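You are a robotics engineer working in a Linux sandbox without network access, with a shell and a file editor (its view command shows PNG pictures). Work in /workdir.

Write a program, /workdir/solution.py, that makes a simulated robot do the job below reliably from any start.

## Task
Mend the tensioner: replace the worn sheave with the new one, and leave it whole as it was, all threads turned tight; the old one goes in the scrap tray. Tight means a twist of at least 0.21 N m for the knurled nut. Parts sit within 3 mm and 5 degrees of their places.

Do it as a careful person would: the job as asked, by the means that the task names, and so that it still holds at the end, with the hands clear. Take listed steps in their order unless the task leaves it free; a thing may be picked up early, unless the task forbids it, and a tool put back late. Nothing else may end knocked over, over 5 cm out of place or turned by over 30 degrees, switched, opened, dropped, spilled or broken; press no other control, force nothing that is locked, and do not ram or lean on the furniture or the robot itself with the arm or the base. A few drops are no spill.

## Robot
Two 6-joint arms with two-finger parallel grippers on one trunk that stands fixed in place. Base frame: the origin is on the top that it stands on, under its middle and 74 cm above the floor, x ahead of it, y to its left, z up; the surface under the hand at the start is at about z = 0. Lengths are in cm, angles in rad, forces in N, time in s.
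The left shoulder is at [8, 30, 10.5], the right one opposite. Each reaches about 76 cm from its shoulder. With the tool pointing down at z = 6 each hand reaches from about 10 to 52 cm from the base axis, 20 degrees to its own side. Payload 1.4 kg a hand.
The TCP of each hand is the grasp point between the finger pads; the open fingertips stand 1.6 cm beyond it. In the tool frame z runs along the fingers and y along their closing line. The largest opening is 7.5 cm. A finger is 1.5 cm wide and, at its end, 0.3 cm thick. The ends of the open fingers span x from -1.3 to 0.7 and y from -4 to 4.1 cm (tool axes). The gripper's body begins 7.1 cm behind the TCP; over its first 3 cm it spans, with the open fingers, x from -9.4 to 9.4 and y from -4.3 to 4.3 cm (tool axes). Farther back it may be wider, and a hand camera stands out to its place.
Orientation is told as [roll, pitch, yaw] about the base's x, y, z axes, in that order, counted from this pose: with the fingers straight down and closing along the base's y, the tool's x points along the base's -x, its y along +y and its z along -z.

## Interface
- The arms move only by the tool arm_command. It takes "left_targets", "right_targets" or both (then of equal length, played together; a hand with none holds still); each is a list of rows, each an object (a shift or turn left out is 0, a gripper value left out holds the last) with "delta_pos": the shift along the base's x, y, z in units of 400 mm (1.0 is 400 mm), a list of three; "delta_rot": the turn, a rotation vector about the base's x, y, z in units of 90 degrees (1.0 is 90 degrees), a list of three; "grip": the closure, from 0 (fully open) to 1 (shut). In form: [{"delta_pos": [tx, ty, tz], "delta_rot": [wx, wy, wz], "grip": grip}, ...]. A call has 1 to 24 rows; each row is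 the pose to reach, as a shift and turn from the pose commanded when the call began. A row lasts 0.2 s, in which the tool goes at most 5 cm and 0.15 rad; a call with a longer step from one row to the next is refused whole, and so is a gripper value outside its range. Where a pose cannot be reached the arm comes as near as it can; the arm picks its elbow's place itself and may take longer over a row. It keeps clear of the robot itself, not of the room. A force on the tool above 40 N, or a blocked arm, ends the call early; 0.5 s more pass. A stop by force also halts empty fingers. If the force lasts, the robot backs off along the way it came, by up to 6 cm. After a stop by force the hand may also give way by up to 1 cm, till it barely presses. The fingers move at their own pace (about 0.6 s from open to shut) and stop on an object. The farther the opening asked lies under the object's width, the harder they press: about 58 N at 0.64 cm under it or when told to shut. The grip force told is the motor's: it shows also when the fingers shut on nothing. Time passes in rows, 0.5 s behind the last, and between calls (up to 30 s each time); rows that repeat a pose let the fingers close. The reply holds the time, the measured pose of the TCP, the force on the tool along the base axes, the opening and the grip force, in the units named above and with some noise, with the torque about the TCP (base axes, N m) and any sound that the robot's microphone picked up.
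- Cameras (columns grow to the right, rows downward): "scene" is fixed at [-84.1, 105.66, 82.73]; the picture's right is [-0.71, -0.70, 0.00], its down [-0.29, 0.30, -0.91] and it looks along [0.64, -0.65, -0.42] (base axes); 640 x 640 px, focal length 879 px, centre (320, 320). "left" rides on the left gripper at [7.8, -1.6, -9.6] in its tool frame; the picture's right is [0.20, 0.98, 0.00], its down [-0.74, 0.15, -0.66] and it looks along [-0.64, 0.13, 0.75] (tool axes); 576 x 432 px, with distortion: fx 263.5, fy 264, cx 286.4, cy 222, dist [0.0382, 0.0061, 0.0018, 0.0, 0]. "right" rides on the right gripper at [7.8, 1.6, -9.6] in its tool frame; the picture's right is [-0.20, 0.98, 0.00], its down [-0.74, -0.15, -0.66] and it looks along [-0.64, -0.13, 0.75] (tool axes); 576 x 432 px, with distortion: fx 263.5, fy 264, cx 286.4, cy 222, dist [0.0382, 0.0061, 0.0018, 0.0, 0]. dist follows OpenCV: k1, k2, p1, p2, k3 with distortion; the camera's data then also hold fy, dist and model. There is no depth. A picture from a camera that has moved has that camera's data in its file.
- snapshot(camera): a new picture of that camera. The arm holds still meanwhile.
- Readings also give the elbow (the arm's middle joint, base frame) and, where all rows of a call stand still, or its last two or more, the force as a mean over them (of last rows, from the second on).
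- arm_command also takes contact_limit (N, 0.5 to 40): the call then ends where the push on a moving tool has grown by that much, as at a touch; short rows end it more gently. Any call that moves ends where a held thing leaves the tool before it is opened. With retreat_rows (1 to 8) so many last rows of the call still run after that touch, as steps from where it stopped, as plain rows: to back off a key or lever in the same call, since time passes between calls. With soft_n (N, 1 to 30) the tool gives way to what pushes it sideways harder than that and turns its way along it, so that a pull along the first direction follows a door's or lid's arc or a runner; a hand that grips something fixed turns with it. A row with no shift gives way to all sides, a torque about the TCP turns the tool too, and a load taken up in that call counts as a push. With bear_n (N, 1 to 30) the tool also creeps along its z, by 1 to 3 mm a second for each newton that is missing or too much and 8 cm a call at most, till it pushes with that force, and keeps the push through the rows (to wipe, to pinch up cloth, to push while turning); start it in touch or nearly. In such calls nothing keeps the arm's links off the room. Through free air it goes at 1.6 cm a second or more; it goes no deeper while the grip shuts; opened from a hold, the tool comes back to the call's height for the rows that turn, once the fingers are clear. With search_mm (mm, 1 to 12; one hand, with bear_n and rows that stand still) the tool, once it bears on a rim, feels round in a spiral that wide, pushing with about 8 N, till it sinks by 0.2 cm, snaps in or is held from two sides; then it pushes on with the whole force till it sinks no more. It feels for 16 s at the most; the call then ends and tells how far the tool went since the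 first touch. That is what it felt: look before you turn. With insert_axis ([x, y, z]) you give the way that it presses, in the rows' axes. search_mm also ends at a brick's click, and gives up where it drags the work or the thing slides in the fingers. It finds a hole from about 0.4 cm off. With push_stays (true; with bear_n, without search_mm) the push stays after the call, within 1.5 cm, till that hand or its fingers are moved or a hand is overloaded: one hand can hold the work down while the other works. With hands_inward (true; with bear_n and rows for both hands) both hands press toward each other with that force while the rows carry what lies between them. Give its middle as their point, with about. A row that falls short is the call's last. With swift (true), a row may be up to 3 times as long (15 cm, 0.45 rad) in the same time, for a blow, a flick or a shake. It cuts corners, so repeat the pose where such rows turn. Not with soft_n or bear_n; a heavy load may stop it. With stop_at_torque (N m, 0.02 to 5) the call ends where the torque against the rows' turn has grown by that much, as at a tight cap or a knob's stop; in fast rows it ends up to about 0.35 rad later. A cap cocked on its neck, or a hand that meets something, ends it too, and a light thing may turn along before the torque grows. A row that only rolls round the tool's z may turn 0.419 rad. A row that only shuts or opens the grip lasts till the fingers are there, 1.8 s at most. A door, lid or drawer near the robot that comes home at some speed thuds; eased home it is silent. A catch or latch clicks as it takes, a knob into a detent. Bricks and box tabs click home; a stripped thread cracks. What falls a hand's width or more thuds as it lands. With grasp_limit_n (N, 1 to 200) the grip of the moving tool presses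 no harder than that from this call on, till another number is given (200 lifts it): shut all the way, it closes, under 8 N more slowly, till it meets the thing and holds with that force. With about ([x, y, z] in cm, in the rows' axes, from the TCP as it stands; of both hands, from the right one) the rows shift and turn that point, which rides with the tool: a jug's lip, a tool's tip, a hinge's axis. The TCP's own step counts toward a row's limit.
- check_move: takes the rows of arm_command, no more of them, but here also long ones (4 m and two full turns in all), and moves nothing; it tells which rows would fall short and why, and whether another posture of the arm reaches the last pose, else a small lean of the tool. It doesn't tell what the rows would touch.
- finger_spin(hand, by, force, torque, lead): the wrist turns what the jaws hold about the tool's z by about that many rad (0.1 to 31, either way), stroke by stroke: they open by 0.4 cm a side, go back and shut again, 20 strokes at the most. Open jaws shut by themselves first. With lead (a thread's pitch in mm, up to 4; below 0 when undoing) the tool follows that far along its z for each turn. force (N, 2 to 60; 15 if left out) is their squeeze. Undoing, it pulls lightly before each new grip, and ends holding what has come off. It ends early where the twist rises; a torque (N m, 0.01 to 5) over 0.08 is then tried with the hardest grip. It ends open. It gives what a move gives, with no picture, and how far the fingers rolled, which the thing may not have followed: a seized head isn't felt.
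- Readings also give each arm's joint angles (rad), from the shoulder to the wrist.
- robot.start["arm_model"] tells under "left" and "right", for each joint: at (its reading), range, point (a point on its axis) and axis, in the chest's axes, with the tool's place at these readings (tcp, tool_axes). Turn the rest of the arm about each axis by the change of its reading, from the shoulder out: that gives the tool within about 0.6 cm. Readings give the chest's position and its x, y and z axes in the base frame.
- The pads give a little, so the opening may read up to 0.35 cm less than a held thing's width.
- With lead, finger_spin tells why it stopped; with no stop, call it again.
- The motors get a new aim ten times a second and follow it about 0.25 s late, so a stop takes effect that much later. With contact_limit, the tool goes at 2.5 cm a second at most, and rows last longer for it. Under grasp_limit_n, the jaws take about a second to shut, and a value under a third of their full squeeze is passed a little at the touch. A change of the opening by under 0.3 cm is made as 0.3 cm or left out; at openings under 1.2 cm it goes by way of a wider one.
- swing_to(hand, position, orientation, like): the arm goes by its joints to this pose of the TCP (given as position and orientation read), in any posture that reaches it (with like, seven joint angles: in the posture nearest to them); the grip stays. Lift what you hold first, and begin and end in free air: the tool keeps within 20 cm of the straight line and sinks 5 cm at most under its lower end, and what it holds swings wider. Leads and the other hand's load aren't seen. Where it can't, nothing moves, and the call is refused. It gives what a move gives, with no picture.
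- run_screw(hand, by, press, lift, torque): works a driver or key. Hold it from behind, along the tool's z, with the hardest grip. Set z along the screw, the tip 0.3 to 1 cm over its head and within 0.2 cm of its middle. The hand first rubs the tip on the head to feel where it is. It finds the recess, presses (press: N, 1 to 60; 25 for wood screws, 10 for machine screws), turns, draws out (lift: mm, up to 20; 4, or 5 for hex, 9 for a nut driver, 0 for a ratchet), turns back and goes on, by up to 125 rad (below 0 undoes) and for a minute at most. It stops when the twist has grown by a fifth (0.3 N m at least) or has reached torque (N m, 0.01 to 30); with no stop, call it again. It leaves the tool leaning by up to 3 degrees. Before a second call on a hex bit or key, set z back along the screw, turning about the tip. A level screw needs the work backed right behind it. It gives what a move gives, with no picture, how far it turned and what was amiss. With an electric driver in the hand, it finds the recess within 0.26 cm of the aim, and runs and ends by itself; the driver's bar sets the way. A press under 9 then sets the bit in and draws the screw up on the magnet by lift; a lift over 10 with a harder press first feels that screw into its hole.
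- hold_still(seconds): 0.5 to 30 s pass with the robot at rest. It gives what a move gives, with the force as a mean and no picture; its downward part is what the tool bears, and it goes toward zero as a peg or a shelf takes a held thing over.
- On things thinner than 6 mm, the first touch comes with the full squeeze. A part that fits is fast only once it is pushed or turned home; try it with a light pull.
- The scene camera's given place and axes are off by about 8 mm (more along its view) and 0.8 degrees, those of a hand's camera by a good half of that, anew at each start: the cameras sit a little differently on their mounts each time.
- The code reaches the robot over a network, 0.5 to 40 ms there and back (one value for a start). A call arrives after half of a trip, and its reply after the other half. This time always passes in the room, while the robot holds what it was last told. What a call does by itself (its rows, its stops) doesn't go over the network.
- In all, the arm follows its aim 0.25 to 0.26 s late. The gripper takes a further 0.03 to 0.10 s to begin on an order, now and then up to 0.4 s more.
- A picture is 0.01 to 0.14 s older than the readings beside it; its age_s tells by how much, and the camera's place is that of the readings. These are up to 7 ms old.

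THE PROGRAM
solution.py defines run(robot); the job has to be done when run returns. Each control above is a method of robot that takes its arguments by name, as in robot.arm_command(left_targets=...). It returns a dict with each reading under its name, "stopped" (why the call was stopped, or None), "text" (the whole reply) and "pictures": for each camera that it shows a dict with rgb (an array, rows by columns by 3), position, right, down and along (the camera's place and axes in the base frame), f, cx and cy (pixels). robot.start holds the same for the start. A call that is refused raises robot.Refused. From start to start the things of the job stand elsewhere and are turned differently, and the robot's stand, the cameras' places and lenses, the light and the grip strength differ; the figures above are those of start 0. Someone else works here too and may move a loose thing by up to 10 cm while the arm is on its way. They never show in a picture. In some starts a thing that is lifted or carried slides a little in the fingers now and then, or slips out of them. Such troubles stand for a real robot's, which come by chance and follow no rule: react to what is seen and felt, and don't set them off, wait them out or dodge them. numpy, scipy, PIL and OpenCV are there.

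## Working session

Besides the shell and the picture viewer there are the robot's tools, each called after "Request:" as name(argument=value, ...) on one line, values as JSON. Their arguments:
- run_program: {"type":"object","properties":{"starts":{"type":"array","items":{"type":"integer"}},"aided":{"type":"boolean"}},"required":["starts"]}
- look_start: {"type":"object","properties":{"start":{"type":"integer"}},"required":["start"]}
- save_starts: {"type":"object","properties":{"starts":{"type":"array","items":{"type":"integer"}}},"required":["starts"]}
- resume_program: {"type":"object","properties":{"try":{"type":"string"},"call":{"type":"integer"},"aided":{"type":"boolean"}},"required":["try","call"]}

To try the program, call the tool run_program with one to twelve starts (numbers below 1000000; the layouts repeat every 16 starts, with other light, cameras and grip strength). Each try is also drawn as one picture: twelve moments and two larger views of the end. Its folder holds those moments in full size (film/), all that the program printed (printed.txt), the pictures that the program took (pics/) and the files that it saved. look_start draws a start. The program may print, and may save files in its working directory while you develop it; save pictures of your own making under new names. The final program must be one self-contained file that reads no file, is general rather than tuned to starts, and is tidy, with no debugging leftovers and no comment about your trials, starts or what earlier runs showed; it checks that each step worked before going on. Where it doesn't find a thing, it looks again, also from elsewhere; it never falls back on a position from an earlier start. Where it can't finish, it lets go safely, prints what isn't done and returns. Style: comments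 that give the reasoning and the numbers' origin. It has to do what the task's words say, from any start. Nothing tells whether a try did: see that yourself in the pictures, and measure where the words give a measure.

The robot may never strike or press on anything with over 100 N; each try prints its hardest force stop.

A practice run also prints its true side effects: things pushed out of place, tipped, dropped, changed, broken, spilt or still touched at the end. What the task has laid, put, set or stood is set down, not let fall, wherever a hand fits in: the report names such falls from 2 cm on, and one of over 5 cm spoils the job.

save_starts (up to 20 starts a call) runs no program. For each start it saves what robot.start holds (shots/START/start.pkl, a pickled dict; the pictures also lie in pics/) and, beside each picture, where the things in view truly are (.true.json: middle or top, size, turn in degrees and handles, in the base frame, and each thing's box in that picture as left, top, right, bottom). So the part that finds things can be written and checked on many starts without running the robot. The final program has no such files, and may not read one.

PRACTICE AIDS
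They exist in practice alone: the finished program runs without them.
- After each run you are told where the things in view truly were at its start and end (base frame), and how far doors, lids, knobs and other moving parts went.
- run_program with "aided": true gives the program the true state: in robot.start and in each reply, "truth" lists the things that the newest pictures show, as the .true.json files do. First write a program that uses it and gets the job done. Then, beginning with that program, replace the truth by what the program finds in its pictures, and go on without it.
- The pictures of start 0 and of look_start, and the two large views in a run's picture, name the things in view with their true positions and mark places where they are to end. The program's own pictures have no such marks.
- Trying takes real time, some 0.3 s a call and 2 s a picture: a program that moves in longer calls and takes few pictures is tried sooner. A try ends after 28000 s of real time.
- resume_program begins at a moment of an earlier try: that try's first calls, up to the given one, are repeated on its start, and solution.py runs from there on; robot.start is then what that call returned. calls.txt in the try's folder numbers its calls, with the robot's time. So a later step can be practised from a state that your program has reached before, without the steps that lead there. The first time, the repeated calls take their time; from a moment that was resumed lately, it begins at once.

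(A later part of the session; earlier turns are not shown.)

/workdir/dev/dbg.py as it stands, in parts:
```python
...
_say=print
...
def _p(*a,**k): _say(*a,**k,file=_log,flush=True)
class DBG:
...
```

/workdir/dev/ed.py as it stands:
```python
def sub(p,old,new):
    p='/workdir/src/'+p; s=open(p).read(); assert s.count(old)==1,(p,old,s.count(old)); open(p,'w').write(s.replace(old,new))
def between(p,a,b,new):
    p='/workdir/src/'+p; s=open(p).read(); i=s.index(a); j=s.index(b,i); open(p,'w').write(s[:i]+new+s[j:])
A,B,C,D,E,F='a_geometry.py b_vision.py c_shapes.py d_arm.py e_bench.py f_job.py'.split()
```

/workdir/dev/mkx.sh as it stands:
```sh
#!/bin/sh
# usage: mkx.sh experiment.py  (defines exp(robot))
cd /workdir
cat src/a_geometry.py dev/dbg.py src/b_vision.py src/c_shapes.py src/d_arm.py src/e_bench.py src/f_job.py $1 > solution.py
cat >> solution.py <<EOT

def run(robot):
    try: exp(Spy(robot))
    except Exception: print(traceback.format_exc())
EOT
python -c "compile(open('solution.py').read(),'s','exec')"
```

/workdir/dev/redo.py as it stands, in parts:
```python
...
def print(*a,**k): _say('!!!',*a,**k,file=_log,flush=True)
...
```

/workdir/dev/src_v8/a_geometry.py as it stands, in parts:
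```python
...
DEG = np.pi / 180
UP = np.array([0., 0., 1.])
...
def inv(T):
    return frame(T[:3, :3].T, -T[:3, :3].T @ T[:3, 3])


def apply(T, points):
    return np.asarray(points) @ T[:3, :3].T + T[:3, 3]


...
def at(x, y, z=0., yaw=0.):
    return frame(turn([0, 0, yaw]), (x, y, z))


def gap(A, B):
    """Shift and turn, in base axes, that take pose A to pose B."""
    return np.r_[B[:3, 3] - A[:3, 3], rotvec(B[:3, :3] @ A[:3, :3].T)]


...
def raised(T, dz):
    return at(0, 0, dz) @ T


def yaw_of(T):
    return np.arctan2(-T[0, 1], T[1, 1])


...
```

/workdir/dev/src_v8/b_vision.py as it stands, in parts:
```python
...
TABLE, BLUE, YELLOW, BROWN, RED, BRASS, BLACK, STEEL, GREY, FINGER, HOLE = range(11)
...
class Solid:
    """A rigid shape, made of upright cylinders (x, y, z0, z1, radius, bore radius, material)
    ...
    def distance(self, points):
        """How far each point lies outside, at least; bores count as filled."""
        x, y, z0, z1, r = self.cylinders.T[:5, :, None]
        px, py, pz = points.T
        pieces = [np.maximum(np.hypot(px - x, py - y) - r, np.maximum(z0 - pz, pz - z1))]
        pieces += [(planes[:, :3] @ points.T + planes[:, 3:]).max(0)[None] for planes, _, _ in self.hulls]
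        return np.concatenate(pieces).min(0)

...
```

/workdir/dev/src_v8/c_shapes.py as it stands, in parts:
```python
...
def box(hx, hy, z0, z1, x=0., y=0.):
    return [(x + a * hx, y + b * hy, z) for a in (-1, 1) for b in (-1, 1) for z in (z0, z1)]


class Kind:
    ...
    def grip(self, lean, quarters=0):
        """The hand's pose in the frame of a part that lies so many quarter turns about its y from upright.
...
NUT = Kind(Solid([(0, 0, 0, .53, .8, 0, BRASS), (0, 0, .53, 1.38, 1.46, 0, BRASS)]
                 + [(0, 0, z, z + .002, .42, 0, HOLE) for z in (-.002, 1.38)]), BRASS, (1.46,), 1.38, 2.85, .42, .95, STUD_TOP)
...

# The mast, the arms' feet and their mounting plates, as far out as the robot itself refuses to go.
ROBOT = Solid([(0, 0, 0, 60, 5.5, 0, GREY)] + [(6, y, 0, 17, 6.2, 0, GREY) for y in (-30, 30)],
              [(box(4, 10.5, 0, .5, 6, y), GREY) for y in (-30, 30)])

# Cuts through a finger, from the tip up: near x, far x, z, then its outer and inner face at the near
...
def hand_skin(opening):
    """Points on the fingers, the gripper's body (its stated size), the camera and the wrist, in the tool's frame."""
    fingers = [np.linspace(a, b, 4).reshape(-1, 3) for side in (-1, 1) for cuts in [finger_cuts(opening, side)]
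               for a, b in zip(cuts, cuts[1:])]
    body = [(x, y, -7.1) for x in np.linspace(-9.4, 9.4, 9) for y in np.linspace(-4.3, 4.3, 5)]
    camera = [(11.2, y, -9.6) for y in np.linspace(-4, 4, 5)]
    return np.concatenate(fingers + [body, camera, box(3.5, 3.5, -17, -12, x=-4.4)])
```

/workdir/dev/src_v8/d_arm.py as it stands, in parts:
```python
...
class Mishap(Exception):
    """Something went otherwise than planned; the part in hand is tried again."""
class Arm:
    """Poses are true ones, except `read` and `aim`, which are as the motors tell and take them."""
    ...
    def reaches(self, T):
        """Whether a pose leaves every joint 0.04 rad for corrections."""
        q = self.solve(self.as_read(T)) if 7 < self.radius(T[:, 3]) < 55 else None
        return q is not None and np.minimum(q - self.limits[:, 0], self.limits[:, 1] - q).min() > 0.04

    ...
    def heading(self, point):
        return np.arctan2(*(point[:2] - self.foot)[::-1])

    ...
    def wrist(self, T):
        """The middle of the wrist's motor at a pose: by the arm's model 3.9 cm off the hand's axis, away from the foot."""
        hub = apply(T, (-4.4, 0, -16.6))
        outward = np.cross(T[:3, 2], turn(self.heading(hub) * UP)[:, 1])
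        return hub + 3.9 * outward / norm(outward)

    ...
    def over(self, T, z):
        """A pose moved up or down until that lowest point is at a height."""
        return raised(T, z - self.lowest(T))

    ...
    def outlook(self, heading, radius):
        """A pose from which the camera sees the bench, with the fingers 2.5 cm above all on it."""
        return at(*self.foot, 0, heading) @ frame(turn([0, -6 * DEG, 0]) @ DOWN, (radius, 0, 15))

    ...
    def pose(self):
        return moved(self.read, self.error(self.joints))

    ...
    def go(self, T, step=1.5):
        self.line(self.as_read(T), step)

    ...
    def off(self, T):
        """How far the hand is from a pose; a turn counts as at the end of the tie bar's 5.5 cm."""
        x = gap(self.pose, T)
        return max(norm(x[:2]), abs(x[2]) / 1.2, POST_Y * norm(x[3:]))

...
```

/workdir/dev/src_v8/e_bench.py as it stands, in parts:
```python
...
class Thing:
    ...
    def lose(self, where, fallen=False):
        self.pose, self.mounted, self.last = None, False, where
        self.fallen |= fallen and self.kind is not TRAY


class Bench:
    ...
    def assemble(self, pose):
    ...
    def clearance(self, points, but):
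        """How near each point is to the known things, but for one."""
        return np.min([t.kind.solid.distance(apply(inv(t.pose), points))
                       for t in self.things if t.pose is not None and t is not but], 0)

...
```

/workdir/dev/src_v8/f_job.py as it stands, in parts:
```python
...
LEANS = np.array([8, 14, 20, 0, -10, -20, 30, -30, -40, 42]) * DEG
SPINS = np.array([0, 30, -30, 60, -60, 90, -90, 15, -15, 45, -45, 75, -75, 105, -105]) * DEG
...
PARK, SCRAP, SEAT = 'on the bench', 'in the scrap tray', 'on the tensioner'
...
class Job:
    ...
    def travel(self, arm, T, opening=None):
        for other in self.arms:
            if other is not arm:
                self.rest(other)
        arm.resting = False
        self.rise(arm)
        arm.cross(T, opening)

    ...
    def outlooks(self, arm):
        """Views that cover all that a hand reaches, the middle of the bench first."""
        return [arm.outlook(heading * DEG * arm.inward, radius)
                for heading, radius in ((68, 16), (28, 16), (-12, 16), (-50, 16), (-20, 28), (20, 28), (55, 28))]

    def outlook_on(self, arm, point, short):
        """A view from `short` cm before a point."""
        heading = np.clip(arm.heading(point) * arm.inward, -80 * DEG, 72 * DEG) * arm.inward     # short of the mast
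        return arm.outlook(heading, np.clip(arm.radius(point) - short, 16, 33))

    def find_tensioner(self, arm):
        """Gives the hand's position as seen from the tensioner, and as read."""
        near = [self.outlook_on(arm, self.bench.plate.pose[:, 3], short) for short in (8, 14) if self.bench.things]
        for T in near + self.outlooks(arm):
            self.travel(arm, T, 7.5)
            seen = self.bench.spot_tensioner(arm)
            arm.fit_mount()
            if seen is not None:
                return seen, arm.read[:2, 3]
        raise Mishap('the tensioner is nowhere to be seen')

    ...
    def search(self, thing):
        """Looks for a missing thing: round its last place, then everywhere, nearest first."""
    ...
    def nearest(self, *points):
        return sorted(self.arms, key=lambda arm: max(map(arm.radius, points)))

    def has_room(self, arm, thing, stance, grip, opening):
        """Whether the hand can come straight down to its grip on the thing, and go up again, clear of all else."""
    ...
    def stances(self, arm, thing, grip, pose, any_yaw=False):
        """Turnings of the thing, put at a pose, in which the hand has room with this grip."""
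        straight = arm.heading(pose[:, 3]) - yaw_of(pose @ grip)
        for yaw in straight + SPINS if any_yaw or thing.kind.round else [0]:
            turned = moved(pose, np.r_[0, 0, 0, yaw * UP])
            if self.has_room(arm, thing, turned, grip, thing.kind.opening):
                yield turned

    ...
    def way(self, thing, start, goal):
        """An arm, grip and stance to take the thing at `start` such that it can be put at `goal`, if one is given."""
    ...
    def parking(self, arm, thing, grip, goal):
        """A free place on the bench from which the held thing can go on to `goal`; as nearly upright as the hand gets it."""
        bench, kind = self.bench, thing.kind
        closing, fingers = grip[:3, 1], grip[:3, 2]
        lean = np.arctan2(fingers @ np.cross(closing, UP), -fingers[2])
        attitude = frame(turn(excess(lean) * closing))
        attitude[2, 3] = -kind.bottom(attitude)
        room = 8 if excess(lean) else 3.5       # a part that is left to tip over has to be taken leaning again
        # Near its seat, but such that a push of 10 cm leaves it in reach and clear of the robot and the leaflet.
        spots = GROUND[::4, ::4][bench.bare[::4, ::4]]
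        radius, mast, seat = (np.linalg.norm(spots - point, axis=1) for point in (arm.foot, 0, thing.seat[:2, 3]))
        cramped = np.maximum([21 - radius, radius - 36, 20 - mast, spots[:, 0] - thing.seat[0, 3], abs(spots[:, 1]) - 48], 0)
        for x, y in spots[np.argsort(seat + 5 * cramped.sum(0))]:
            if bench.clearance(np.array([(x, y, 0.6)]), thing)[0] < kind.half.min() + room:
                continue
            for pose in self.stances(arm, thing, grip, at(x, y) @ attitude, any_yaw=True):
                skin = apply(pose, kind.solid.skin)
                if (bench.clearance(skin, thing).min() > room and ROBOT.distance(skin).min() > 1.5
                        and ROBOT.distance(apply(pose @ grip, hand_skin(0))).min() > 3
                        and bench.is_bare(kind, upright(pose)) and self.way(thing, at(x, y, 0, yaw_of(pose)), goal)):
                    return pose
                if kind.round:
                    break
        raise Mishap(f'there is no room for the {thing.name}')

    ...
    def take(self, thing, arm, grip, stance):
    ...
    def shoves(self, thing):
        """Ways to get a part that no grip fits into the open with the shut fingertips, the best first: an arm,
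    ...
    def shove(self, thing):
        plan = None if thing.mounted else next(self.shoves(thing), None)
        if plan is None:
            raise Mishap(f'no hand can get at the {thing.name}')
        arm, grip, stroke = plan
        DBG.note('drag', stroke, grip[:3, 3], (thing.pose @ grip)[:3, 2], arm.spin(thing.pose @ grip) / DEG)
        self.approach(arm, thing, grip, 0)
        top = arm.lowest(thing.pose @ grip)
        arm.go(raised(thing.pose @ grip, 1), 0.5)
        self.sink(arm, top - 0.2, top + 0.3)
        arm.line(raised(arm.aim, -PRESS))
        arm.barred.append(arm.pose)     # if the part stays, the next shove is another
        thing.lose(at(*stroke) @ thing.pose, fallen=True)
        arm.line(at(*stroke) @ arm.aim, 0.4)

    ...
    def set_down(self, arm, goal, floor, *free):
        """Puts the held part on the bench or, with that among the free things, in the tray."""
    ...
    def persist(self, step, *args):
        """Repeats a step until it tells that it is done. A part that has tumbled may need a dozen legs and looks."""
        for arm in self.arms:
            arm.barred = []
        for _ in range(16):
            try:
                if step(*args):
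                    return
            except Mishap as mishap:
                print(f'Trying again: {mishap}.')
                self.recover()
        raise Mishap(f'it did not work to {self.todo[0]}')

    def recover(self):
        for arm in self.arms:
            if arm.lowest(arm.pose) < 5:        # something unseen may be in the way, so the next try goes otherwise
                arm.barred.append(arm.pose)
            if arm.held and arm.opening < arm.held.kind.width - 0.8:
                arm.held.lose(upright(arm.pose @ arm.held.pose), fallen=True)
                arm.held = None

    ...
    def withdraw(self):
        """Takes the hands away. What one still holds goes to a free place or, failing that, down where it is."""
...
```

View /workdir/pics/mast.png

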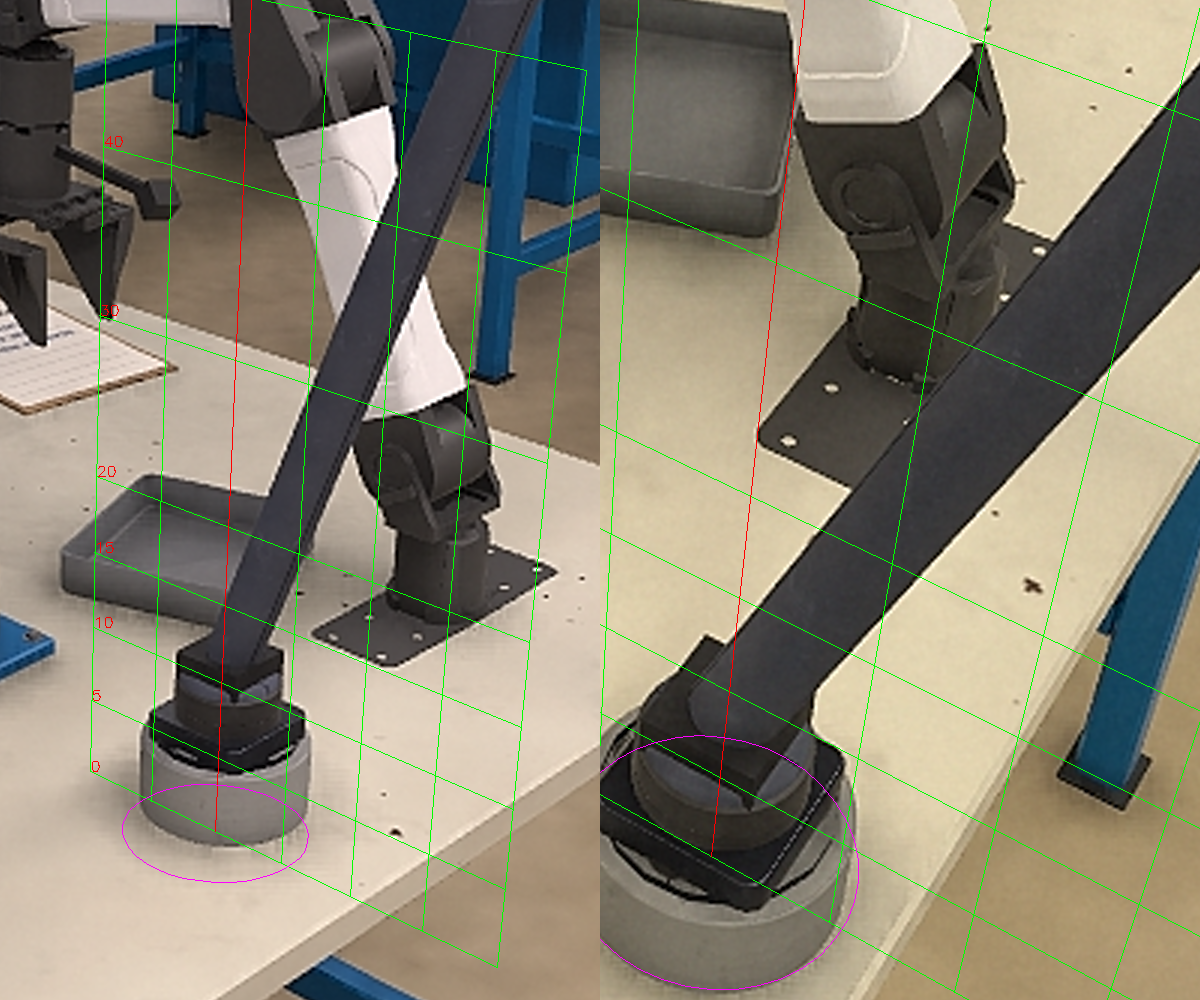

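```bash
cd /workdir; python - <<'E'
exec(open('/workdir/dev/ed.py').read())
sub(C,'''# The mast, the arms' feet and their mounting plates, as far out as the robot itself refuses to go.
ROBOT = Solid([(0, 0, 0, 60, 5.5, 0, GREY)] + [(6, y, 0, 17, 6.2, 0, GREY) for y in (-30, 30)],
              [(box(4, 10.5, 0, .5, 6, y), GREY) for y in (-30, 30)])
''','''# The mast's foot, neck and backward-leaning pole, the arms' feet and their mounting plates, all as far out
# as the robot itself refuses to go.
ROBOT = Solid([(0, 0, 0, 8, 5.5, 0, GREY), (0, 0, 8, 14, 4.5, 0, GREY)] + [(6, y, 0, 17, 6.2, 0, GREY) for y in (-30, 30)],
              [(box(3, 3, 11, 12) + box(3, 3, 51, 52, x=-14), GREY)] + [(box(4, 10.5, 0, .5, 6, y), GREY) for y in (-30, 30)])
''')
sub(F,'''        near = [self.outlook_on(arm, self.bench.plate.pose[:, 3], short) for short in (8, 14) if self.bench.things]
        for T in near + self.outlooks(arm):
''','''        views = self.outlooks(arm)
        if self.bench.things:       # the farther apart the two hands stay, the better they tell its bearing
            views = [arm.outlook(heading * DEG * arm.inward, 16) for heading in (28, 48)]
            views += [self.outlook_on(arm, self.bench.plate.pose[:, 3], short) for short in (14, 8)] + self.outlooks(arm)
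        for T in views:
''')
E
cat > dev/probe.py <<'E'
def exp(robot):
    job=Job(robot); a=job.arms[0]; out=[]
    job.travel(a,a.outlook(60*DEG,20),NUT.opening)
    def chk(Ts):
        rows=[]
        for T in Ts:
            g=gap(a.aim,T); rows.append({'delta_pos':(g[:3]/40).tolist(),'delta_rot':(g[3:]/(np.pi/2)).tolist()})
        return robot.check_move(right_targets=rows)
    for ang,lean,spin in product((-135,-90,-45,-20,0,25,50),(8,20,30,42,-10,-30),(0,30,-30,60,-60,90,-90)):
        u=np.array([np.cos(ang*DEG),np.sin(ang*DEG)])
        Ts=[at(*u*r,0,a.heading(u*r)+spin*DEG)@NUT.grip(lean*DEG) for r in np.arange(16.5,5.4,-.5)]
        if not a.reaches(Ts[0]) or not a.reaches(Ts[-1]): continue
        r=chk([raised(Ts[0],6)]+Ts); out.append((Ts,r['text'],(ang,lean,spin)))
    pickle.dump(out,open('chk.pkl','wb')); _say(len(out))
E
sh dev/mkx.sh dev/probe.py
```

```text
(no output)
```

Request:
run_program(starts=[6], aided=true)

```text
start 6: the program ran to its end; ended at 13 s after 277 calls; force stops 0; side effects: none; picture: runs/047_start6/film.png
truly, at the start (base frame, cm): sheave middle [30.5, -4.5, 3.0], turned -90.0 degrees; sheave middle [30.5, -15.5, 3.0], turned -90.0 degrees; sheave middle [30.5, -4.5, 6.3], turned -90.0 degrees; shaft spacer middle [30.5, -4.5, 8.0], turned -90.0 degrees; sheave middle [17.6, 12.3, 1.2], turned 13.0 degrees; shaft spacer middle [30.5, -15.5, 8.0], turned -90.0 degrees; tie bar middle [30.5, -10.0, 9.0], turned -90.0 degrees; knurled nut middle [30.5, -4.5, 10.2], turned -90.0 degrees; knurled nut middle [30.5, -15.5, 10.2], turned -90.0 degrees; worn sheave middle [30.5, -15.5, 6.3], turned -90.0 degrees; scrap top [23.8, -36.6, 0.4], turned -70.0 degrees; scrap tray middle [23.8,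 -36.6, 1.6], turned -70.0 degrees; tensioner leaflet middle [52.8, -9.0, 13.3], turned -86.0 degrees; sheave grease tin middle [68.0, 35.0, 3.8], turned -131.0 degrees; repair clipboard middle [63.0, -58.0, 0.6], turned -99.0 degrees
truly, at the end (base frame, cm): sheave middle [30.5, -4.5, 3.0], turned -90.0 degrees; sheave middle [30.5, -15.5, 3.0], turned -90.0 degrees; sheave middle [30.5, -4.5, 6.3], turned -90.0 degrees; shaft spacer middle [30.5, -4.5, 8.0], turned -90.0 degrees; sheave middle [17.6, 12.3, 1.2], turned 13.0 degrees; shaft spacer middle [30.5, -15.5, 8.0], turned -90.0 degrees; tie bar middle [30.5, -10.0, 9.0], turned -90.0 degrees; knurled nut middle [30.5, -4.5, 10.2], turned -90.0 degrees; knurled nut middle [30.5, -15.5, 10.2], turned -90.0 degrees; worn sheave middle [30.5, -15.5, 6.3], turned -90.0 degrees; scrap top [23.8, -36.6, 0.4], turned -70.0 degrees; scrap tray middle [23.8, -36.6, 1.6], turned -70.0 degrees; tensioner leaflet middle [52.8, -9.0, 13.3], turned -86.0 degrees; sheave grease tin middle [68.0, 35.0, 3.8], turned -131.0 degrees
273
```

```bash
cd /workdir; cat > dev/probe_ev.py <<'E'
exec(open('/workdir/dev/off.py').read())
import re
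class R: start=pickle.load(open('/workdir/shots/6/start.pkl','rb'))
a=Arm(R,'right'); out=pickle.load(open('/workdir/runs/047_start6/chk.pkl','rb'))
skin=hand_skin(NUT.opening); tab={}
for Ts,text,key in out:
    m=re.search(r'row (\d+): ([^;]*)',text)
    k=int(m.group(1))-2 if m else len(Ts)
    why=m.group(2) if m else ''
    def dist(T): 
        return [ROBOT.distance(apply(T,skin[skin[:,2]>-7])).min(),ROBOT.distance(apply(T,skin[skin[:,2]<=-7])).min(),ROBOT.distance(a.wrist(T)[None]).min()-4.7]
    mine=next((i for i,T in enumerate(Ts) if min(dist(T))<0.5),len(Ts))
    if 'body' in why or not why:
        tab.setdefault(key[0],{}).setdefault(key[1],{})[key[2]]=(16.5-.5*(k-1),16.5-.5*(mine-1),np.argmin(dist(Ts[min(mine,len(Ts)-1)])))
    else: print(key,k,why)
for ang in tab:
    print('angle',ang)
    for lean in tab[ang]: print(f'  lean {lean:3}',*[f'{s:4}:{v[0]:4.1f}/{v[1]:4.1f}{"fbw"[v[2]]}' for s,v in sorted(tab[ang][lean].items())])
E
python dev/probe_ev.py
```

```text
(-20, -30, 30) -1 joint 4 at its end (1 is at the shoulder)
(-20, -30, -30) -1 joint 4 at its end (1 is at the shoulder)
(25, -10, 0) -1 joint 4 at its end (1 is at the shoulder)
(50, -10, 60) -1 joint 4 at its end (1 is at the shoulder)
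(50, -10, -60) -1 joint 4 at its end (1 is at the shoulder)
angle -135
  lean   8  -90:17.5/15.0w  -60:17.5/14.5b  -30:17.5/13.0w    0:17.5/12.0w   30:17.5/11.0f   60:17.5/17.0b   90:17.5/17.0b
  lean  20  -90: 9.5/11.5b  -60: 9.0/12.0w  -30:10.0/13.0w    0: 9.5/13.5w   30:10.5/15.0w   60:17.5/17.0b   90:17.5/17.0b
  lean  30  -90: 7.5/ 9.5b  -60: 7.0/ 9.5b  -30: 9.0/11.0b    0: 8.5/10.0b   30:12.0/13.0w   60:17.5/17.0b   90:17.5/17.0b
  lean  42  -90: 6.5/ 7.0f  -60: 5.5/ 6.5f  -30: 7.0/ 8.5b    0: 8.0/ 9.5b   30: 9.5/11.0f   60:17.5/17.0w   90:17.5/17.0w
  lean -10  -90:17.5/17.0w  -60:17.5/17.0b  -30:17.5/13.5b    0:17.5/11.0f   30:17.5/10.5f   60:17.5/14.5b   90:17.5/15.0b
  lean -30  -90:17.5/17.0w  -60:17.5/17.0b  -30:17.5/13.5b    0:17.5/11.0f   30:17.5/10.0b   60:17.5/11.5b   90:17.5/11.0b
angle -90
  lean   8  -90:11.0/14.5w  -60:12.0/14.0b  -30:13.0/17.0b    0:17.5/17.0b   30:17.0/17.0b   60:12.0/12.5w   90:11.0/12.5w
  lean  20  -90:11.0/12.0w  -60:10.0/12.5b  -30:17.0/17.0b    0:17.5/17.0b   30:17.5/17.0b   60:10.0/12.0w   90:11.0/14.5w
  lean  30  -90: 8.5/10.0w  -60: 8.5/11.0b  -30:17.0/17.0b    0:17.5/17.0b   30:17.5/17.0b   60:17.0/11.5w   90:17.0/14.5w
  lean  42  -60: 7.5/ 8.5b  -30:17.0/17.0b    0:17.5/17.0b   30:17.5/17.0b   60:17.0/ 9.5b
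  lean -10  -90: 9.5/13.5w  -60:12.5/17.0w  -30:17.5/17.0w    0:17.5/17.0w   30:12.0/17.0b   60: 9.5/13.0w   90: 8.5/10.5f
  lean -30  -90:17.0/11.5f  -60:17.0/17.0w  -30:17.5/17.0w    0:17.5/17.0w   30:17.5/13.5b   60:17.5/11.0f   90: 8.0/10.0b
angle -45
  lean   8  -90: 8.5/17.0b  -60: 9.5/11.0f  -30: 9.0/10.0f    0:10.5/17.0b   30:12.5/14.5b   60:11.5/13.5b   90:12.5/14.0b
  lean  20  -90: 9.5/17.0b  -60: 9.5/11.5f  -30: 9.0/17.0b    0:17.0/17.0b   30: 9.5/17.0b   60: 9.0/11.5b   90:10.5/12.5b
  lean  30  -90:12.0/17.0b  -60:10.5/15.0w  -30: 8.5/17.0b    0:17.5/17.0b   30: 7.0/17.0b   60: 7.0/ 9.5b   90: 8.5/11.0b
  lean  42  -60:10.5/16.0w  -30: 8.5/17.0b    0:17.5/17.0b   30:17.5/17.0b   60: 6.0/ 7.0f
  lean -10  -90: 7.5/15.0b  -60: 9.0/10.5f  -30: 9.5/11.0f    0:12.0/13.0b   30:14.5/17.0b   60:14.0/17.0w   90:15.0/17.0w
  lean -30  -90: 7.0/11.5b  -60: 8.5/10.0b  -30: 9.5/11.0f    0:12.5/13.0b   30:17.0/17.0b   60:17.0/17.0w   90:17.5/17.0w
angle -20
  lean   8  -90:13.5/17.0b  -60: 8.5/17.0b  -30: 9.0/11.0f    0: 9.0/10.0f   30:11.0/12.5f   60:12.5/14.5b   90:11.5/13.5b
  lean  20  -90:17.0/17.0b  -60: 9.5/17.0b  -30: 9.5/11.5f    0: 9.0/10.0b   30:10.0/12.0b   60:10.0/12.0b   90: 9.0/11.5b
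  lean  30  -90:17.0/17.0b  -60:10.0/17.0b  -30: 9.5/11.5f    0: 8.5/10.0b   30: 8.5/11.0b   60: 6.5/ 9.5b   90: 7.0/ 9.5b
  lean  42  -90:17.5/17.0w  -60:17.0/17.0b  -30:10.0/13.0w    0:17.0/ 9.5b   30: 7.5/ 8.5b   60: 5.5/ 6.5f   90: 6.5/ 7.0f
  lean -10  -90: 8.5/14.5b  -60: 7.5/15.0b  -30: 9.0/10.5f    0: 9.5/11.0f   30:12.0/13.0b   60:14.5/17.0b   90:14.0/17.0w
  lean -30  -90: 6.0/10.0b  -60: 7.5/11.5b   60:17.0/17.0b   90:17.0/17.0w
angle 0
  lean   8  -90:10.0/17.0b  -60:13.0/17.0b  -30: 9.0/15.5b    0: 9.0/11.0f   30: 9.5/11.0f   60:12.0/13.5b   90:12.0/13.5b
  lean  20  -90:12.5/17.0b  -60:17.0/17.0b  -30: 9.5/15.0b    0: 9.0/11.0f   30: 9.0/10.5b   60:10.0/12.5b   90: 9.0/11.0b
  lean  30  -90:13.0/17.0b  -60:17.0/17.0b  -30:10.5/15.0b    0: 9.0/10.5f   30: 8.5/10.5b   60: 8.0/11.0b   90: 6.0/ 9.0b
  lean  42  -90:17.5/17.0b  -60:17.5/17.0b  -30:11.5/15.5b    0: 9.0/ 9.5b   30: 8.0/ 9.5b   60: 7.0/ 7.5f   90: 5.5/ 6.5b
  lean -10  -90: 7.5/15.0b  -60: 8.5/15.0b  -30: 8.0/13.0b    0: 9.0/10.5f   30:10.0/11.0b   60:12.5/14.5b   90:14.5/17.0b
  lean -30  -90: 5.5/ 9.5b  -60: 6.5/10.5b   60:14.0/14.5b   90:17.0/17.0b
angle 25
  lean   8  -90: 7.5/16.5b  -60:12.0/17.0b  -30: 8.0/17.0b    0: 9.0/12.5b   30: 9.0/10.5f   60:10.0/12.0f   90:12.5/14.0b
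  lean  20  -90: 8.5/16.5b  -60:15.0/17.0b  -30:16.5/17.0b    0: 9.5/12.5b   30: 9.0/10.0f   60: 9.0/11.0b   90:10.0/12.5b
  lean  30  -90: 9.5/16.5b  -60:16.0/17.0b  -30:17.0/17.0b    0:10.0/12.5b   30: 8.5/ 9.5b   60: 8.5/10.5b   90: 7.5/10.5b
  lean  42  -90:17.5/17.0b  -60:17.5/17.0b  -30:17.5/17.0b    0:11.0/13.0f   30: 8.5/ 9.5b   60: 8.0/ 9.5b   90: 6.5/ 7.5f
  lean -10  -90: 6.5/14.5b  -60: 8.5/14.5b  -30: 7.5/15.5b   30: 9.0/11.0f   60:10.5/12.0b   90:13.5/16.5b
  lean -30  -90: 6.0/11.0b   90:16.0/16.5b
angle 50
  lean   8  -90: 9.0/13.0b  -60: 7.0/17.0b  -30:13.5/17.0b    0: 8.5/17.0b   30: 9.0/11.0f   60: 9.0/10.0f   90:10.5/12.5f
  lean  20  -90: 9.5/13.0b  -60: 8.0/17.0b  -30:17.0/17.0b    0: 9.0/17.0b   30: 9.5/11.5f   60: 9.0/ 9.5b   90: 9.5/12.0b
  lean  30  -90:17.5/13.0b  -60:17.5/17.0b  -30:17.5/17.0b    0:10.0/17.0b   30:10.0/12.0f   60: 8.5/ 9.5b   90: 8.5/11.0b
  lean  42  -90:17.5/13.0b  -60:17.5/17.0b  -30:17.5/17.0b    0:11.5/17.0b   30:10.0/11.5f   60: 8.5/ 9.5b   90: 7.5/ 9.0b
  lean -10  -90: 7.5/12.0b   90:11.5/13.0b
  lean -30  -90: 7.0/11.5b   90:13.5/13.0b
```

```bash
cd /workdir; cat > dev/reachmap2.py <<'E'
exec(open('/workdir/dev/off.py').read())
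class R:
    start=pickle.load(open('/workdir/shots/6/start.pkl','rb'))
def setup(px=30.5,py=-10):
    job=Job(R); b=job.bench; b.assemble(at(px,py)); return job,b
job,b=setup(*map(float,sys.argv[1:3]))
for nut in (b.nuts[1],b.stacks[0][3]):
    nut.mounted=False; print(nut.name)
    for r in (6.4,7,7.5,8,9,10,12):
        row=''
        for ang in range(0,181,15):
            nut.pose=at(r*np.cos(ang*DEG),-r*np.sin(ang*DEG))
            w=job.way(nut,nut.pose,None)
            if w: row+=f' {w[0].name[0]}{np.degrees(np.arccos(-(w[2]@w[1])[2,2])):2.0f}'
            elif next(job.shoves(nut),None): row+='   s'
            else: row+='   X'
        print(f'{r:4.1f}',row,flush=True)
    nut.pose=None
E
python dev/reachmap2.py 25.5 0
```

```text
left nut
 6.4    X   X   X   X r42   X   X r42 r42   X   X   X   X
 7.0    X   X   s r42 r42   s r42 r42 r42 r42   X   X   X
 7.5    X   X r42 r42 r42   s r42 r42 r42 r42   X   X   X
 8.0    X   X r42 r42 r42 r42 r42 r42 r42 r42 r42   X   X
 9.0    X r42 r42 r30 r30 r42 r42 r30 r42 r42 r42 r42   s
10.0  l 8 r 8 r 8 r 8 r20 r10 r20 r30 r30 r30 r30 r40 l42
12.0  l 8 r 8 r 8 r 8 r 8 r20 r 8 r 8 r20 r 0 r 8 r 8 l 8
right upper spacer
 6.4    X   X   X   X r42   X   X r42 r42   X   X   X   X
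 7.0    X   X   X r42 r42   s r42 r42 r42 r42   X   X   X
 7.5    X   X r42 r42 r42   s r42 r42 r42 r42   X   X   X
 8.0    X   X r42 r42 r42 r42 r42 r42 r42 r42 r42   X   X
 9.0    X r42 r42 r30 r30 r42 r42 r30 r42 r42 r42 r42   s
10.0  l 8 r 8 r 8 r 8 r20 r10 r20 r30 r30 r30 r30 r40 l42
12.0  l 8 r 8 r 8 r 8 r 8 r20 r14 r 8 r20 r 0 r 8 r 8 l 8
```

```bash
cd /workdir; python - <<'E'
exec(open('/workdir/dev/ed.py').read())
sub(F,'20 - mast,','21 - mast,')
sub(F,'''        if plan is None:
            raise Mishap(f'no hand can get at the {thing.name}')
''','''        if plan is None:
            self.unbar()
            if not thing.mounted:       # a new look may place it otherwise
                thing.lose(thing.pose)
            raise Mishap(f'no hand can get at the {thing.name}')
''')
sub(F,'''        for arm in self.arms:
            arm.barred = []
        for _ in range(16):
''','''        self.unbar()
        for _ in range(16):
''')
sub(F,'''    def recover(self):
''','''    def unbar(self):
        for arm in self.arms:
            arm.barred = []

    def recover(self):
''')
E
cat > dev/mastpush.py <<'E'
def print(*a,**k): _say('!!!',*a,**k,file=_log,flush=True)
def exp(robot):
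    seed=int(os.getcwd().split('start')[-1]); rng=np.random.default_rng(seed)
    job=Job(robot); b=job.bench; job.persist(job.survey); job.todo=['x']
    _p('PLATE',b.plate.pose[:3,3],np.degrees(yaw_of(b.plate.pose))); _say('plate',b.plate.pose[:2,3],round(np.degrees(yaw_of(b.plate.pose)),1))
    job.persist(lambda: job.search(b.new) and job.search(b.tray))
    nut=b.nuts[seed%2]; job.persist(job.carry,nut,PARK); ok=n=0
    for cycle in range(12):
        if n==5: break
        th=rng.uniform(-100,100)*DEG; u=np.array([np.cos(th),np.sin(th),0]); rt=rng.uniform(6.5,9.5); goal=at(*13*u)
        if b.clearance(np.array([13*u+.5*UP,rt*u+.5*UP]),nut).min()<3.5: continue
        way=job.way(nut,nut.pose,goal)
        if not way: continue
        try:
            job.take(nut,*way); arm=way[0]
            st=next(job.stances(arm,nut,inv(nut.pose),goal)); job.set_down(arm,lambda:st,0)
            def shoves(thing):
                kind=thing.kind; middle=apply(thing.pose,kind.height/2*UP); top=kind.height
                for L in np.arange(13-rt,2,-.5):
                  for arm,lean,spin in product(job.nearest(middle),LEANS,SPINS):
                    hand=arm.over(at(*middle+2.9*u,arm.heading(middle)+spin)@kind.grip(lean),top-.6)
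                    if all(job.has_room(arm,thing,at(*-s*u)@thing.pose,inv(thing.pose)@hand,0) for s in (0,2,L+.9)):
                        yield arm,inv(thing.pose)@arm.over(hand,top),-(L+.9)*u
            job.shoves=shoves
            try: job.shove(nut)
            finally: del job.shoves
        except (Mishap,StopIteration) as m: print('setup failed',m); job.recover()
        _p('DROP pushed',np.degrees(th).round(),round(rt,1)); n+=1
        try: job.persist(job.carry,nut,PARK); ok+=1; _p('RECOVERED')
        except Mishap as m: print('Given up',m); break
    _say('recovered',ok,'of',n)
    job.withdraw()
    _p('END real',round(time.time()-DBG.t0),'cpu',round(time.process_time()))
E
sh dev/mkx.sh dev/mastpush.py
```

```text
(no output)
```

Request:
run_program(starts=[41014,41013,41008,41021], aided=true)

```text
start 41014: the program ran to its end; ended at 869 s after 521 calls; force stops 0; side effects: sb nut1 on the floor; picture: runs/048_start41014/film.png
truly, at the start (base frame, cm): sheave middle [30.5, -4.5, 3.0], turned -90.0 degrees; sheave middle [30.5, -15.5, 3.0], turned -90.0 degrees; sheave middle [30.5, -4.5, 6.3], turned -90.0 degrees; shaft spacer middle [30.5, -4.5, 8.0], turned -90.0 degrees; sheave middle [17.6, 12.3, 1.2], turned 13.0 degrees; shaft spacer middle [30.5, -15.5, 8.0], turned -90.0 degrees; tie bar middle [30.5, -10.0, 9.0], turned -90.0 degrees; knurled nut middle [30.5, -4.5, 10.2], turned -90.0 degrees; knurled nut middle [30.5, -15.5, 10.2], turned -90.0 degrees; worn sheave middle [30.5, -15.5, 6.3], turned -90.0 degrees; scrap top [23.8, -36.6, 0.4], turned -70.0 degrees; scrap tray middle [23.8, -36.6, 1.6], turned -70.0 degrees; tensioner leaflet middle [52.8, -9.0, 13.3], turned -86.0 degrees; sheave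 grease tin middle [68.0, 35.0, 3.8], turned -131.0 degrees; repair clipboard middle [63.0, -58.0, 0.6], turned -99.0 degrees
truly, at the end (base frame, cm): sheave middle [30.5, -4.5, 3.0], turned -90.0 degrees; sheave middle [30.5, -15.5, 3.0], turned -90.0 degrees; sheave middle [30.5, -4.5, 6.3], turned -90.0 degrees; shaft spacer middle [30.5, -4.5, 8.0], turned -90.0 degrees; sheave middle [17.6, 12.3, 1.2], turned 13.0 degrees; shaft spacer middle [30.5, -15.5, 8.0], turned -90.0 degrees; tie bar middle [30.5, -10.0, 9.0], turned -90.0 degrees; knurled nut middle [30.5, -4.5, 10.2], turned -90.0 degrees; knurled nut middle [78.1, 22.4, -71.5], turned -73.0 degrees; worn sheave middle [30.5, -15.5, 6.3], turned -90.0 degrees; scrap top [23.8, -36.6, 0.4], turned -70.0 degrees; scrap tray middle [23.8, -36.6, 1.6], turned -70.0 degrees
plate [ 30.24 -10.94] 2.2
recovered 3 of 4

start 41013: the program ran to its end; ended at 271 s after 197 calls; force stops 0; side effects: none; picture: runs/048_start41013/film.png
truly, at the start (base frame, cm): sheave middle [30.5, 10.5, 3.0], turned -90.0 degrees; sheave middle [30.5, -0.5, 3.0], turned -90.0 degrees; sheave middle [30.5, 10.5, 6.3], turned -90.0 degrees; shaft spacer middle [30.5, 10.5, 8.0], turned -90.0 degrees; sheave middle [25.7, 25.6, 1.2], turned 142.0 degrees; shaft spacer middle [30.5, -0.5, 8.0], turned -90.0 degrees; tie bar middle [30.5, 5.0, 9.0], turned -90.0 degrees; knurled nut middle [30.5, 10.5, 10.2], turned -90.0 degrees; knurled nut middle [30.5, -0.5, 10.2], turned -90.0 degrees; worn sheave middle [30.5, -0.5, 6.3], turned -90.0 degrees; scrap tray middle [23.2, -23.8, 1.6], turned -76.0 degrees; tensioner leaflet middle [54.4, 2.7, 13.3], turned -108.0 degrees; repair clipboard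 middle [63.0, -43.0, 0.6], turned -99.0 degrees; sheave grease tin middle [68.0, 50.0, 3.8], turned -131.0 degrees
truly, at the end (base frame, cm): sheave middle [30.5, 10.5, 3.0], turned -90.0 degrees; sheave middle [30.5, -0.5, 3.0], turned -90.0 degrees; sheave middle [30.5, 10.5, 6.3], turned -90.0 degrees; shaft spacer middle [30.5, 10.5, 8.0], turned -90.0 degrees; sheave middle [25.7, 25.6, 1.2], turned 142.0 degrees; shaft spacer middle [30.5, -0.5, 8.0], turned -90.0 degrees; tie bar middle [30.5, 5.0, 9.0], turned -90.0 degrees; knurled nut middle [2.2, -6.6, 0.7], turned -108.0 degrees; knurled nut middle [30.5, -0.5, 10.2], turned -90.0 degrees; worn sheave middle [30.5, -0.5, 6.3], turned -90.0 degrees; scrap top [23.2, -23.8, 0.4], turned -76.0 degrees; scrap tray middle [23.2, -23.8, 1.6], turned -76.0 degrees; sheave grease tin middle [68.0, 50.0, 3.8], turned -131.0 degrees
plate [30.59  4.08] 0.4
recovered 0 of 1

start 41008: the program ran to its end; ended at 851 s after 325 calls; force stops 0; side effects: none; picture: runs/048_start41008/film.png
truly, at the start (base frame, cm): sheave middle [25.5, 10.5, 3.0], turned -90.0 degrees; sheave middle [25.5, -0.5, 3.0], turned -90.0 degrees; sheave middle [25.5, 10.5, 6.3], turned -90.0 degrees; shaft spacer middle [25.5, 10.5, 8.0], turned -90.0 degrees; sheave middle [23.2, 32.9, 1.2], turned 83.0 degrees; shaft spacer middle [25.5, -0.5, 8.0], turned -90.0 degrees; tie bar middle [25.5, 5.0, 9.0], turned -90.0 degrees; knurled nut middle [25.5, 10.5, 10.2], turned -90.0 degrees; knurled nut middle [25.5, -0.5, 10.2], turned -90.0 degrees; worn sheave middle [25.5, -0.5, 6.3], turned -90.0 degrees; scrap top [21.2, -21.8, 0.4], turned -73.0 degrees; scrap tray middle [21.2, -21.8, 1.6],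 turned -73.0 degrees; repair clipboard middle [58.0, -43.0, 0.6], turned -99.0 degrees; tensioner leaflet middle [53.3, 1.0, 13.3], turned -78.0 degrees
truly, at the end (base frame, cm): sheave middle [25.5, 10.5, 3.0], turned -90.0 degrees; sheave middle [25.5, -0.5, 3.0], turned -90.0 degrees; sheave middle [25.5, 10.5, 6.3], turned -90.0 degrees; shaft spacer middle [25.5, 10.5, 8.0], turned -90.0 degrees; sheave middle [23.2, 32.9, 1.2], turned 83.0 degrees; shaft spacer middle [25.5, -0.5, 8.0], turned -90.0 degrees; tie bar middle [25.5, 5.0, 9.0], turned -90.0 degrees; knurled nut middle [25.5, 10.5, 10.2], turned -90.0 degrees; knurled nut middle [5.9, -5.2, 0.7], turned -124.0 degrees; worn sheave middle [25.5, -0.5, 6.3], turned -90.0 degrees; scrap top [21.2, -21.8, 0.4], turned -73.0 degrees; scrap tray middle [21.2, -21.8, 1.6], turned -73.0 degrees; repair clipboard middle [58.0, -43.0, 0.6], turned -99.0 degrees
plate [25.63  4.95] 0.1
recovered 1 of 2

start 41021: the program ran to its end; ended at 1088 s after 567 calls; force stops 0; side effects: none; picture: runs/048_start41021/film.png
truly, at the start (base frame, cm): sheave middle [30.5, 15.5, 3.0], turned -90.0 degrees; sheave middle [30.5, 4.5, 3.0], turned -90.0 degrees; sheave middle [30.5, 15.5, 6.3], turned -90.0 degrees; sheave middle [25.9, 34.1, 1.2], turned 127.0 degrees; tie bar middle [30.5, 10.0, 9.0], turned -90.0 degrees; knurled nut middle [30.5, 15.5, 10.2], turned -90.0 degrees; knurled nut middle [30.5, 4.5, 10.2], turned -90.0 degrees; worn sheave middle [30.5, 4.5, 6.3], turned -90.0 degrees; scrap top [36.6, -11.0, 0.4], turned -76.0 degrees; scrap tray middle [36.6, -11.0, 1.6], turned -76.0 degrees; repair clipboard middle [63.0, -38.0, 0.6], turned -99.0 degrees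; tensioner leaflet middle [59.8, 8.1, 13.3], turned -85.0 degrees; sheave grease tin middle [68.0, 55.0, 3.8], turned -131.0 degrees
truly, at the end (base frame, cm): sheave middle [30.5, 15.5, 3.0], turned -89.0 degrees; sheave middle [30.5, 15.5, 6.3], turned -87.0 degrees; sheave middle [25.9, 34.1, 1.2], turned 127.0 degrees; tie bar middle [30.5, 10.0, 9.0], turned -90.0 degrees; knurled nut middle [2.5, -8.8, 0.7], turned 76.0 degrees; knurled nut middle [30.5, 4.5, 10.2], turned -90.0 degrees; worn sheave middle [30.5, 4.5, 6.3], turned -90.0 degrees; scrap top [36.6, -11.0, 0.4], turned -76.0 degrees; scrap tray middle [36.6, -11.0, 1.6], turned -76.0 degrees; repair clipboard middle [63.0, -38.0, 0.6], turned -99.0 degrees
plate [30.67  9.95] -2.1
recovered 3 of 4
```

```bash
cd /workdir; for s in 41014 41013 41008 41021; do echo == $s; grep -A400 "PLATE" runs/048_start$s/log.txt | head -1; grep -E "DROP|RECOV|!!!|drag|turned to|truth: .*nut \[-?[0-9]\." runs/048_start$s/log.txt | cut -c1-170 | uniq -c | head -48; done
```

```text
== 41014
PLATE [ 30.24 -10.94   0.  ] 2.205619432286611
      1       truth: knurled nut [6.9, 13.3, 6.4] y-84.0 t1
      1       truth: knurled nut [6.9, 13.5, 4.8] y-84.0 t1
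      1       truth: knurled nut [6.8, 13.5, 1.9] y-83.0 t2
      1       truth: knurled nut [6.8, 13.5, 0.7] y-83.0 t0
      1        drag [-2.07 -4.16 -0.  ] [ 1.81 -2.3   2.94] [ 0.12 -0.07 -0.99] 56.21259435622832
      1 DROP pushed 64.0 9.2
      1       truth: knurled nut [5.3, 11.3, 0.7] y-100.0 t0
      1       truth: knurled nut [5.2, 11.6, 12.8] y-100.0 t0
      1 RECOVERED
      1        drag [-6.44  1.54 -0.  ] [1.44 2.53 2.94] [ 0.03  0.14 -0.99] 6.010895681361766
      1 DROP pushed -13.0 7.3
      1       truth: knurled nut [8.3, 0.3, 0.7] y-131.0 t0
      1       truth: knurled nut [8.2, 0.2, 12.6] y-131.0 t1
      1 RECOVERED
      1        drag [-3.58  2.76 -0.  ] [-1.57 -2.59  2.94] [ 0.03  0.14 -0.99] 7.075532685480838
      1 DROP pushed -38.0 9.4
      1       truth: knurled nut [7.8, -4.8, 0.7] y-127.0 t0
      1       truth: knurled nut [7.8, -4.7, 12.7] y-127.0 t0
      1 RECOVERED
      1        drag [-5.47  3.6  -0.  ] [-1.45 -2.59  2.98] [ 0.11  0.22 -0.97] -8.290845280301014
      1 DROP pushed -33.0 7.3
      1       truth: knurled nut [7.0, -2.5, 0.7] y-100.0 t0
      1       truth: knurled nut [6.8, -2.7, 12.4] y-99.0 t1
     16 !!! Trying again: the right arm stopped: out of reach.
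      1 !!! Given up it did not work to x
== 41013
PLATE [30.59  4.08  0.  ] 0.4377718166641821
      1       truth: knurled nut [2.6, -11.8, 6.8] y-85.0 t1
      1       truth: knurled nut [2.4, -11.6, 4.7] y-85.0 t2
      1       truth: knurled nut [2.5, -11.6, 2.1] y-85.0 t2
      1       truth: knurled nut [2.5, -11.5, 0.7] y-85.0 t0
      1        drag [-1.36  6.32 -0.  ] [-1.33  2.58  2.97] [ 0.49  0.09 -0.87] 89.47943916386109
      1 DROP pushed -78.0 7.4
     16 !!! Trying again: the right arm stopped: out of reach.
      1 !!! Given up it did not work to x
== 41008
PLATE [25.63  4.95  0.  ] 0.10914167662914816
      1       truth: knurled nut [4.2, 12.6, 6.9] y-65.0 t1
      1       truth: knurled nut [4.4, 12.3, 4.6] y-65.0 t2
      1       truth: knurled nut [4.2, 12.3, 1.8] y-65.0 t2
      1       truth: knurled nut [4.2, 12.3, 0.7] y-65.0 t0
      1        drag [-1.76 -4.88 -0.  ] [0.05 3.2  2.98] [ 0.41 -0.29 -0.87] 59.81843712090286
      1 DROP pushed 70.0 8.7
      1       truth: knurled nut [3.1, 9.2, 0.7] y-57.0 t0
      1       truth: knurled nut [3.3, 9.0, 12.5] y-45.0 t1
      1 RECOVERED
      1       truth: knurled nut [9.4, -8.9, 6.3] y-138.0 t1
      1       truth: knurled nut [9.1, -8.9, 4.8] y-138.0 t2
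      1       truth: knurled nut [9.2, -8.8, 1.6] y-138.0 t2
      1       truth: knurled nut [9.2, -8.9, 0.7] y-138.0 t0
      1        drag [-4.63  4.4  -0.  ] [1.28 2.55 2.98] [ 0.2   0.14 -0.97] -38.82263188748719
      1 DROP pushed -44.0 6.5
      1       truth: knurled nut [5.9, -5.2, 0.7] y-124.0 t0
     16 !!! Trying again: no hand can get at the right nut.
      1 !!! Given up it did not work to x
== 41021
PLATE [30.67  9.95  0.  ] -2.0618074073109867
      1 !!! Trying again: the left arm stopped: stopped in row 3 (left hand): the held thing left the tool; the commanded pose is now the measured one.
      1 !!! Trying again: the left nut is not where it was.
      1        drag [2.   3.46 0.  ] [ 1.93 -2.45 -1.55] [ 0.14  0.01 -0.99] 35.51246274582266
      2 !!! Trying again: the left nut is not where it was.
      1        turned to 98.00000000000001
      1       truth: knurled nut [9.7, 7.7, 6.9] y-154.0 t2
      1       truth: knurled nut [9.6, 7.9, 4.7] y-154.0 t2
      1       truth: knurled nut [9.6, 8.0, 2.1] y-154.0 t2
      1       truth: knurled nut [9.6, 7.9, 0.7] y-155.0 t0
      1        drag [-5.11 -4.43 -0.  ] [-2.05  3.05  2.98] [-0.29 -0.41 -0.87] -53.81795009176404
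      1 DROP pushed 41.0 7.1
      1       truth: knurled nut [7.8, 4.8, 0.7] y-117.0 t0
      1       truth: knurled nut [7.7, 4.8, 12.7] y-119.0 t0
      1 RECOVERED
      1       truth: knurled nut [9.9, 7.6, 0.7] y7.0 t0
      1        drag [-5.4 -4.3 -0. ] [-2.25  3.09  2.9 ] [-0.22 -0.63 -0.74] -38.82989074907559
      1 DROP pushed 39.0 7.0
      1       truth: knurled nut [5.7, 4.5, 0.7] y-13.0 t0
      1       truth: knurled nut [5.7, 4.4, 12.4] y-7.0 t0
      1 RECOVERED
      1        drag [-4.17 -1.46 -0.  ] [-0.54  2.89  2.94] [ 0.03 -0.14 -0.99] -6.400775583581653
      1 DROP pushed 19.0 9.5
      1       truth: knurled nut [9.5, 3.0, 0.7] y40.0 t0
      1       truth: knurled nut [9.5, 2.9, 12.6] y32.0 t4
      1 RECOVERED
      1       truth: knurled nut [3.8, -13.3, 5.9] y66.0 t3
      1       truth: knurled nut [3.6, -13.4, 4.3] y66.0 t2
      1       truth: knurled nut [3.6, -13.6, 1.7] y66.0 t2
      1       truth: knurled nut [3.6, -13.5, 0.7] y65.0 t0
      1        drag [-1.52  6.28 -0.  ] [1.5  2.47 2.97] [ 0.49  0.09 -0.87] 89.83829064593098
      1 DROP pushed -76.0 6.9
      1       truth: knurled nut [2.5, -8.8, 0.7] y76.0 t0
     16 !!! Trying again: the right arm stopped: out of reach.
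      1 !!! Given up it did not work to x
```

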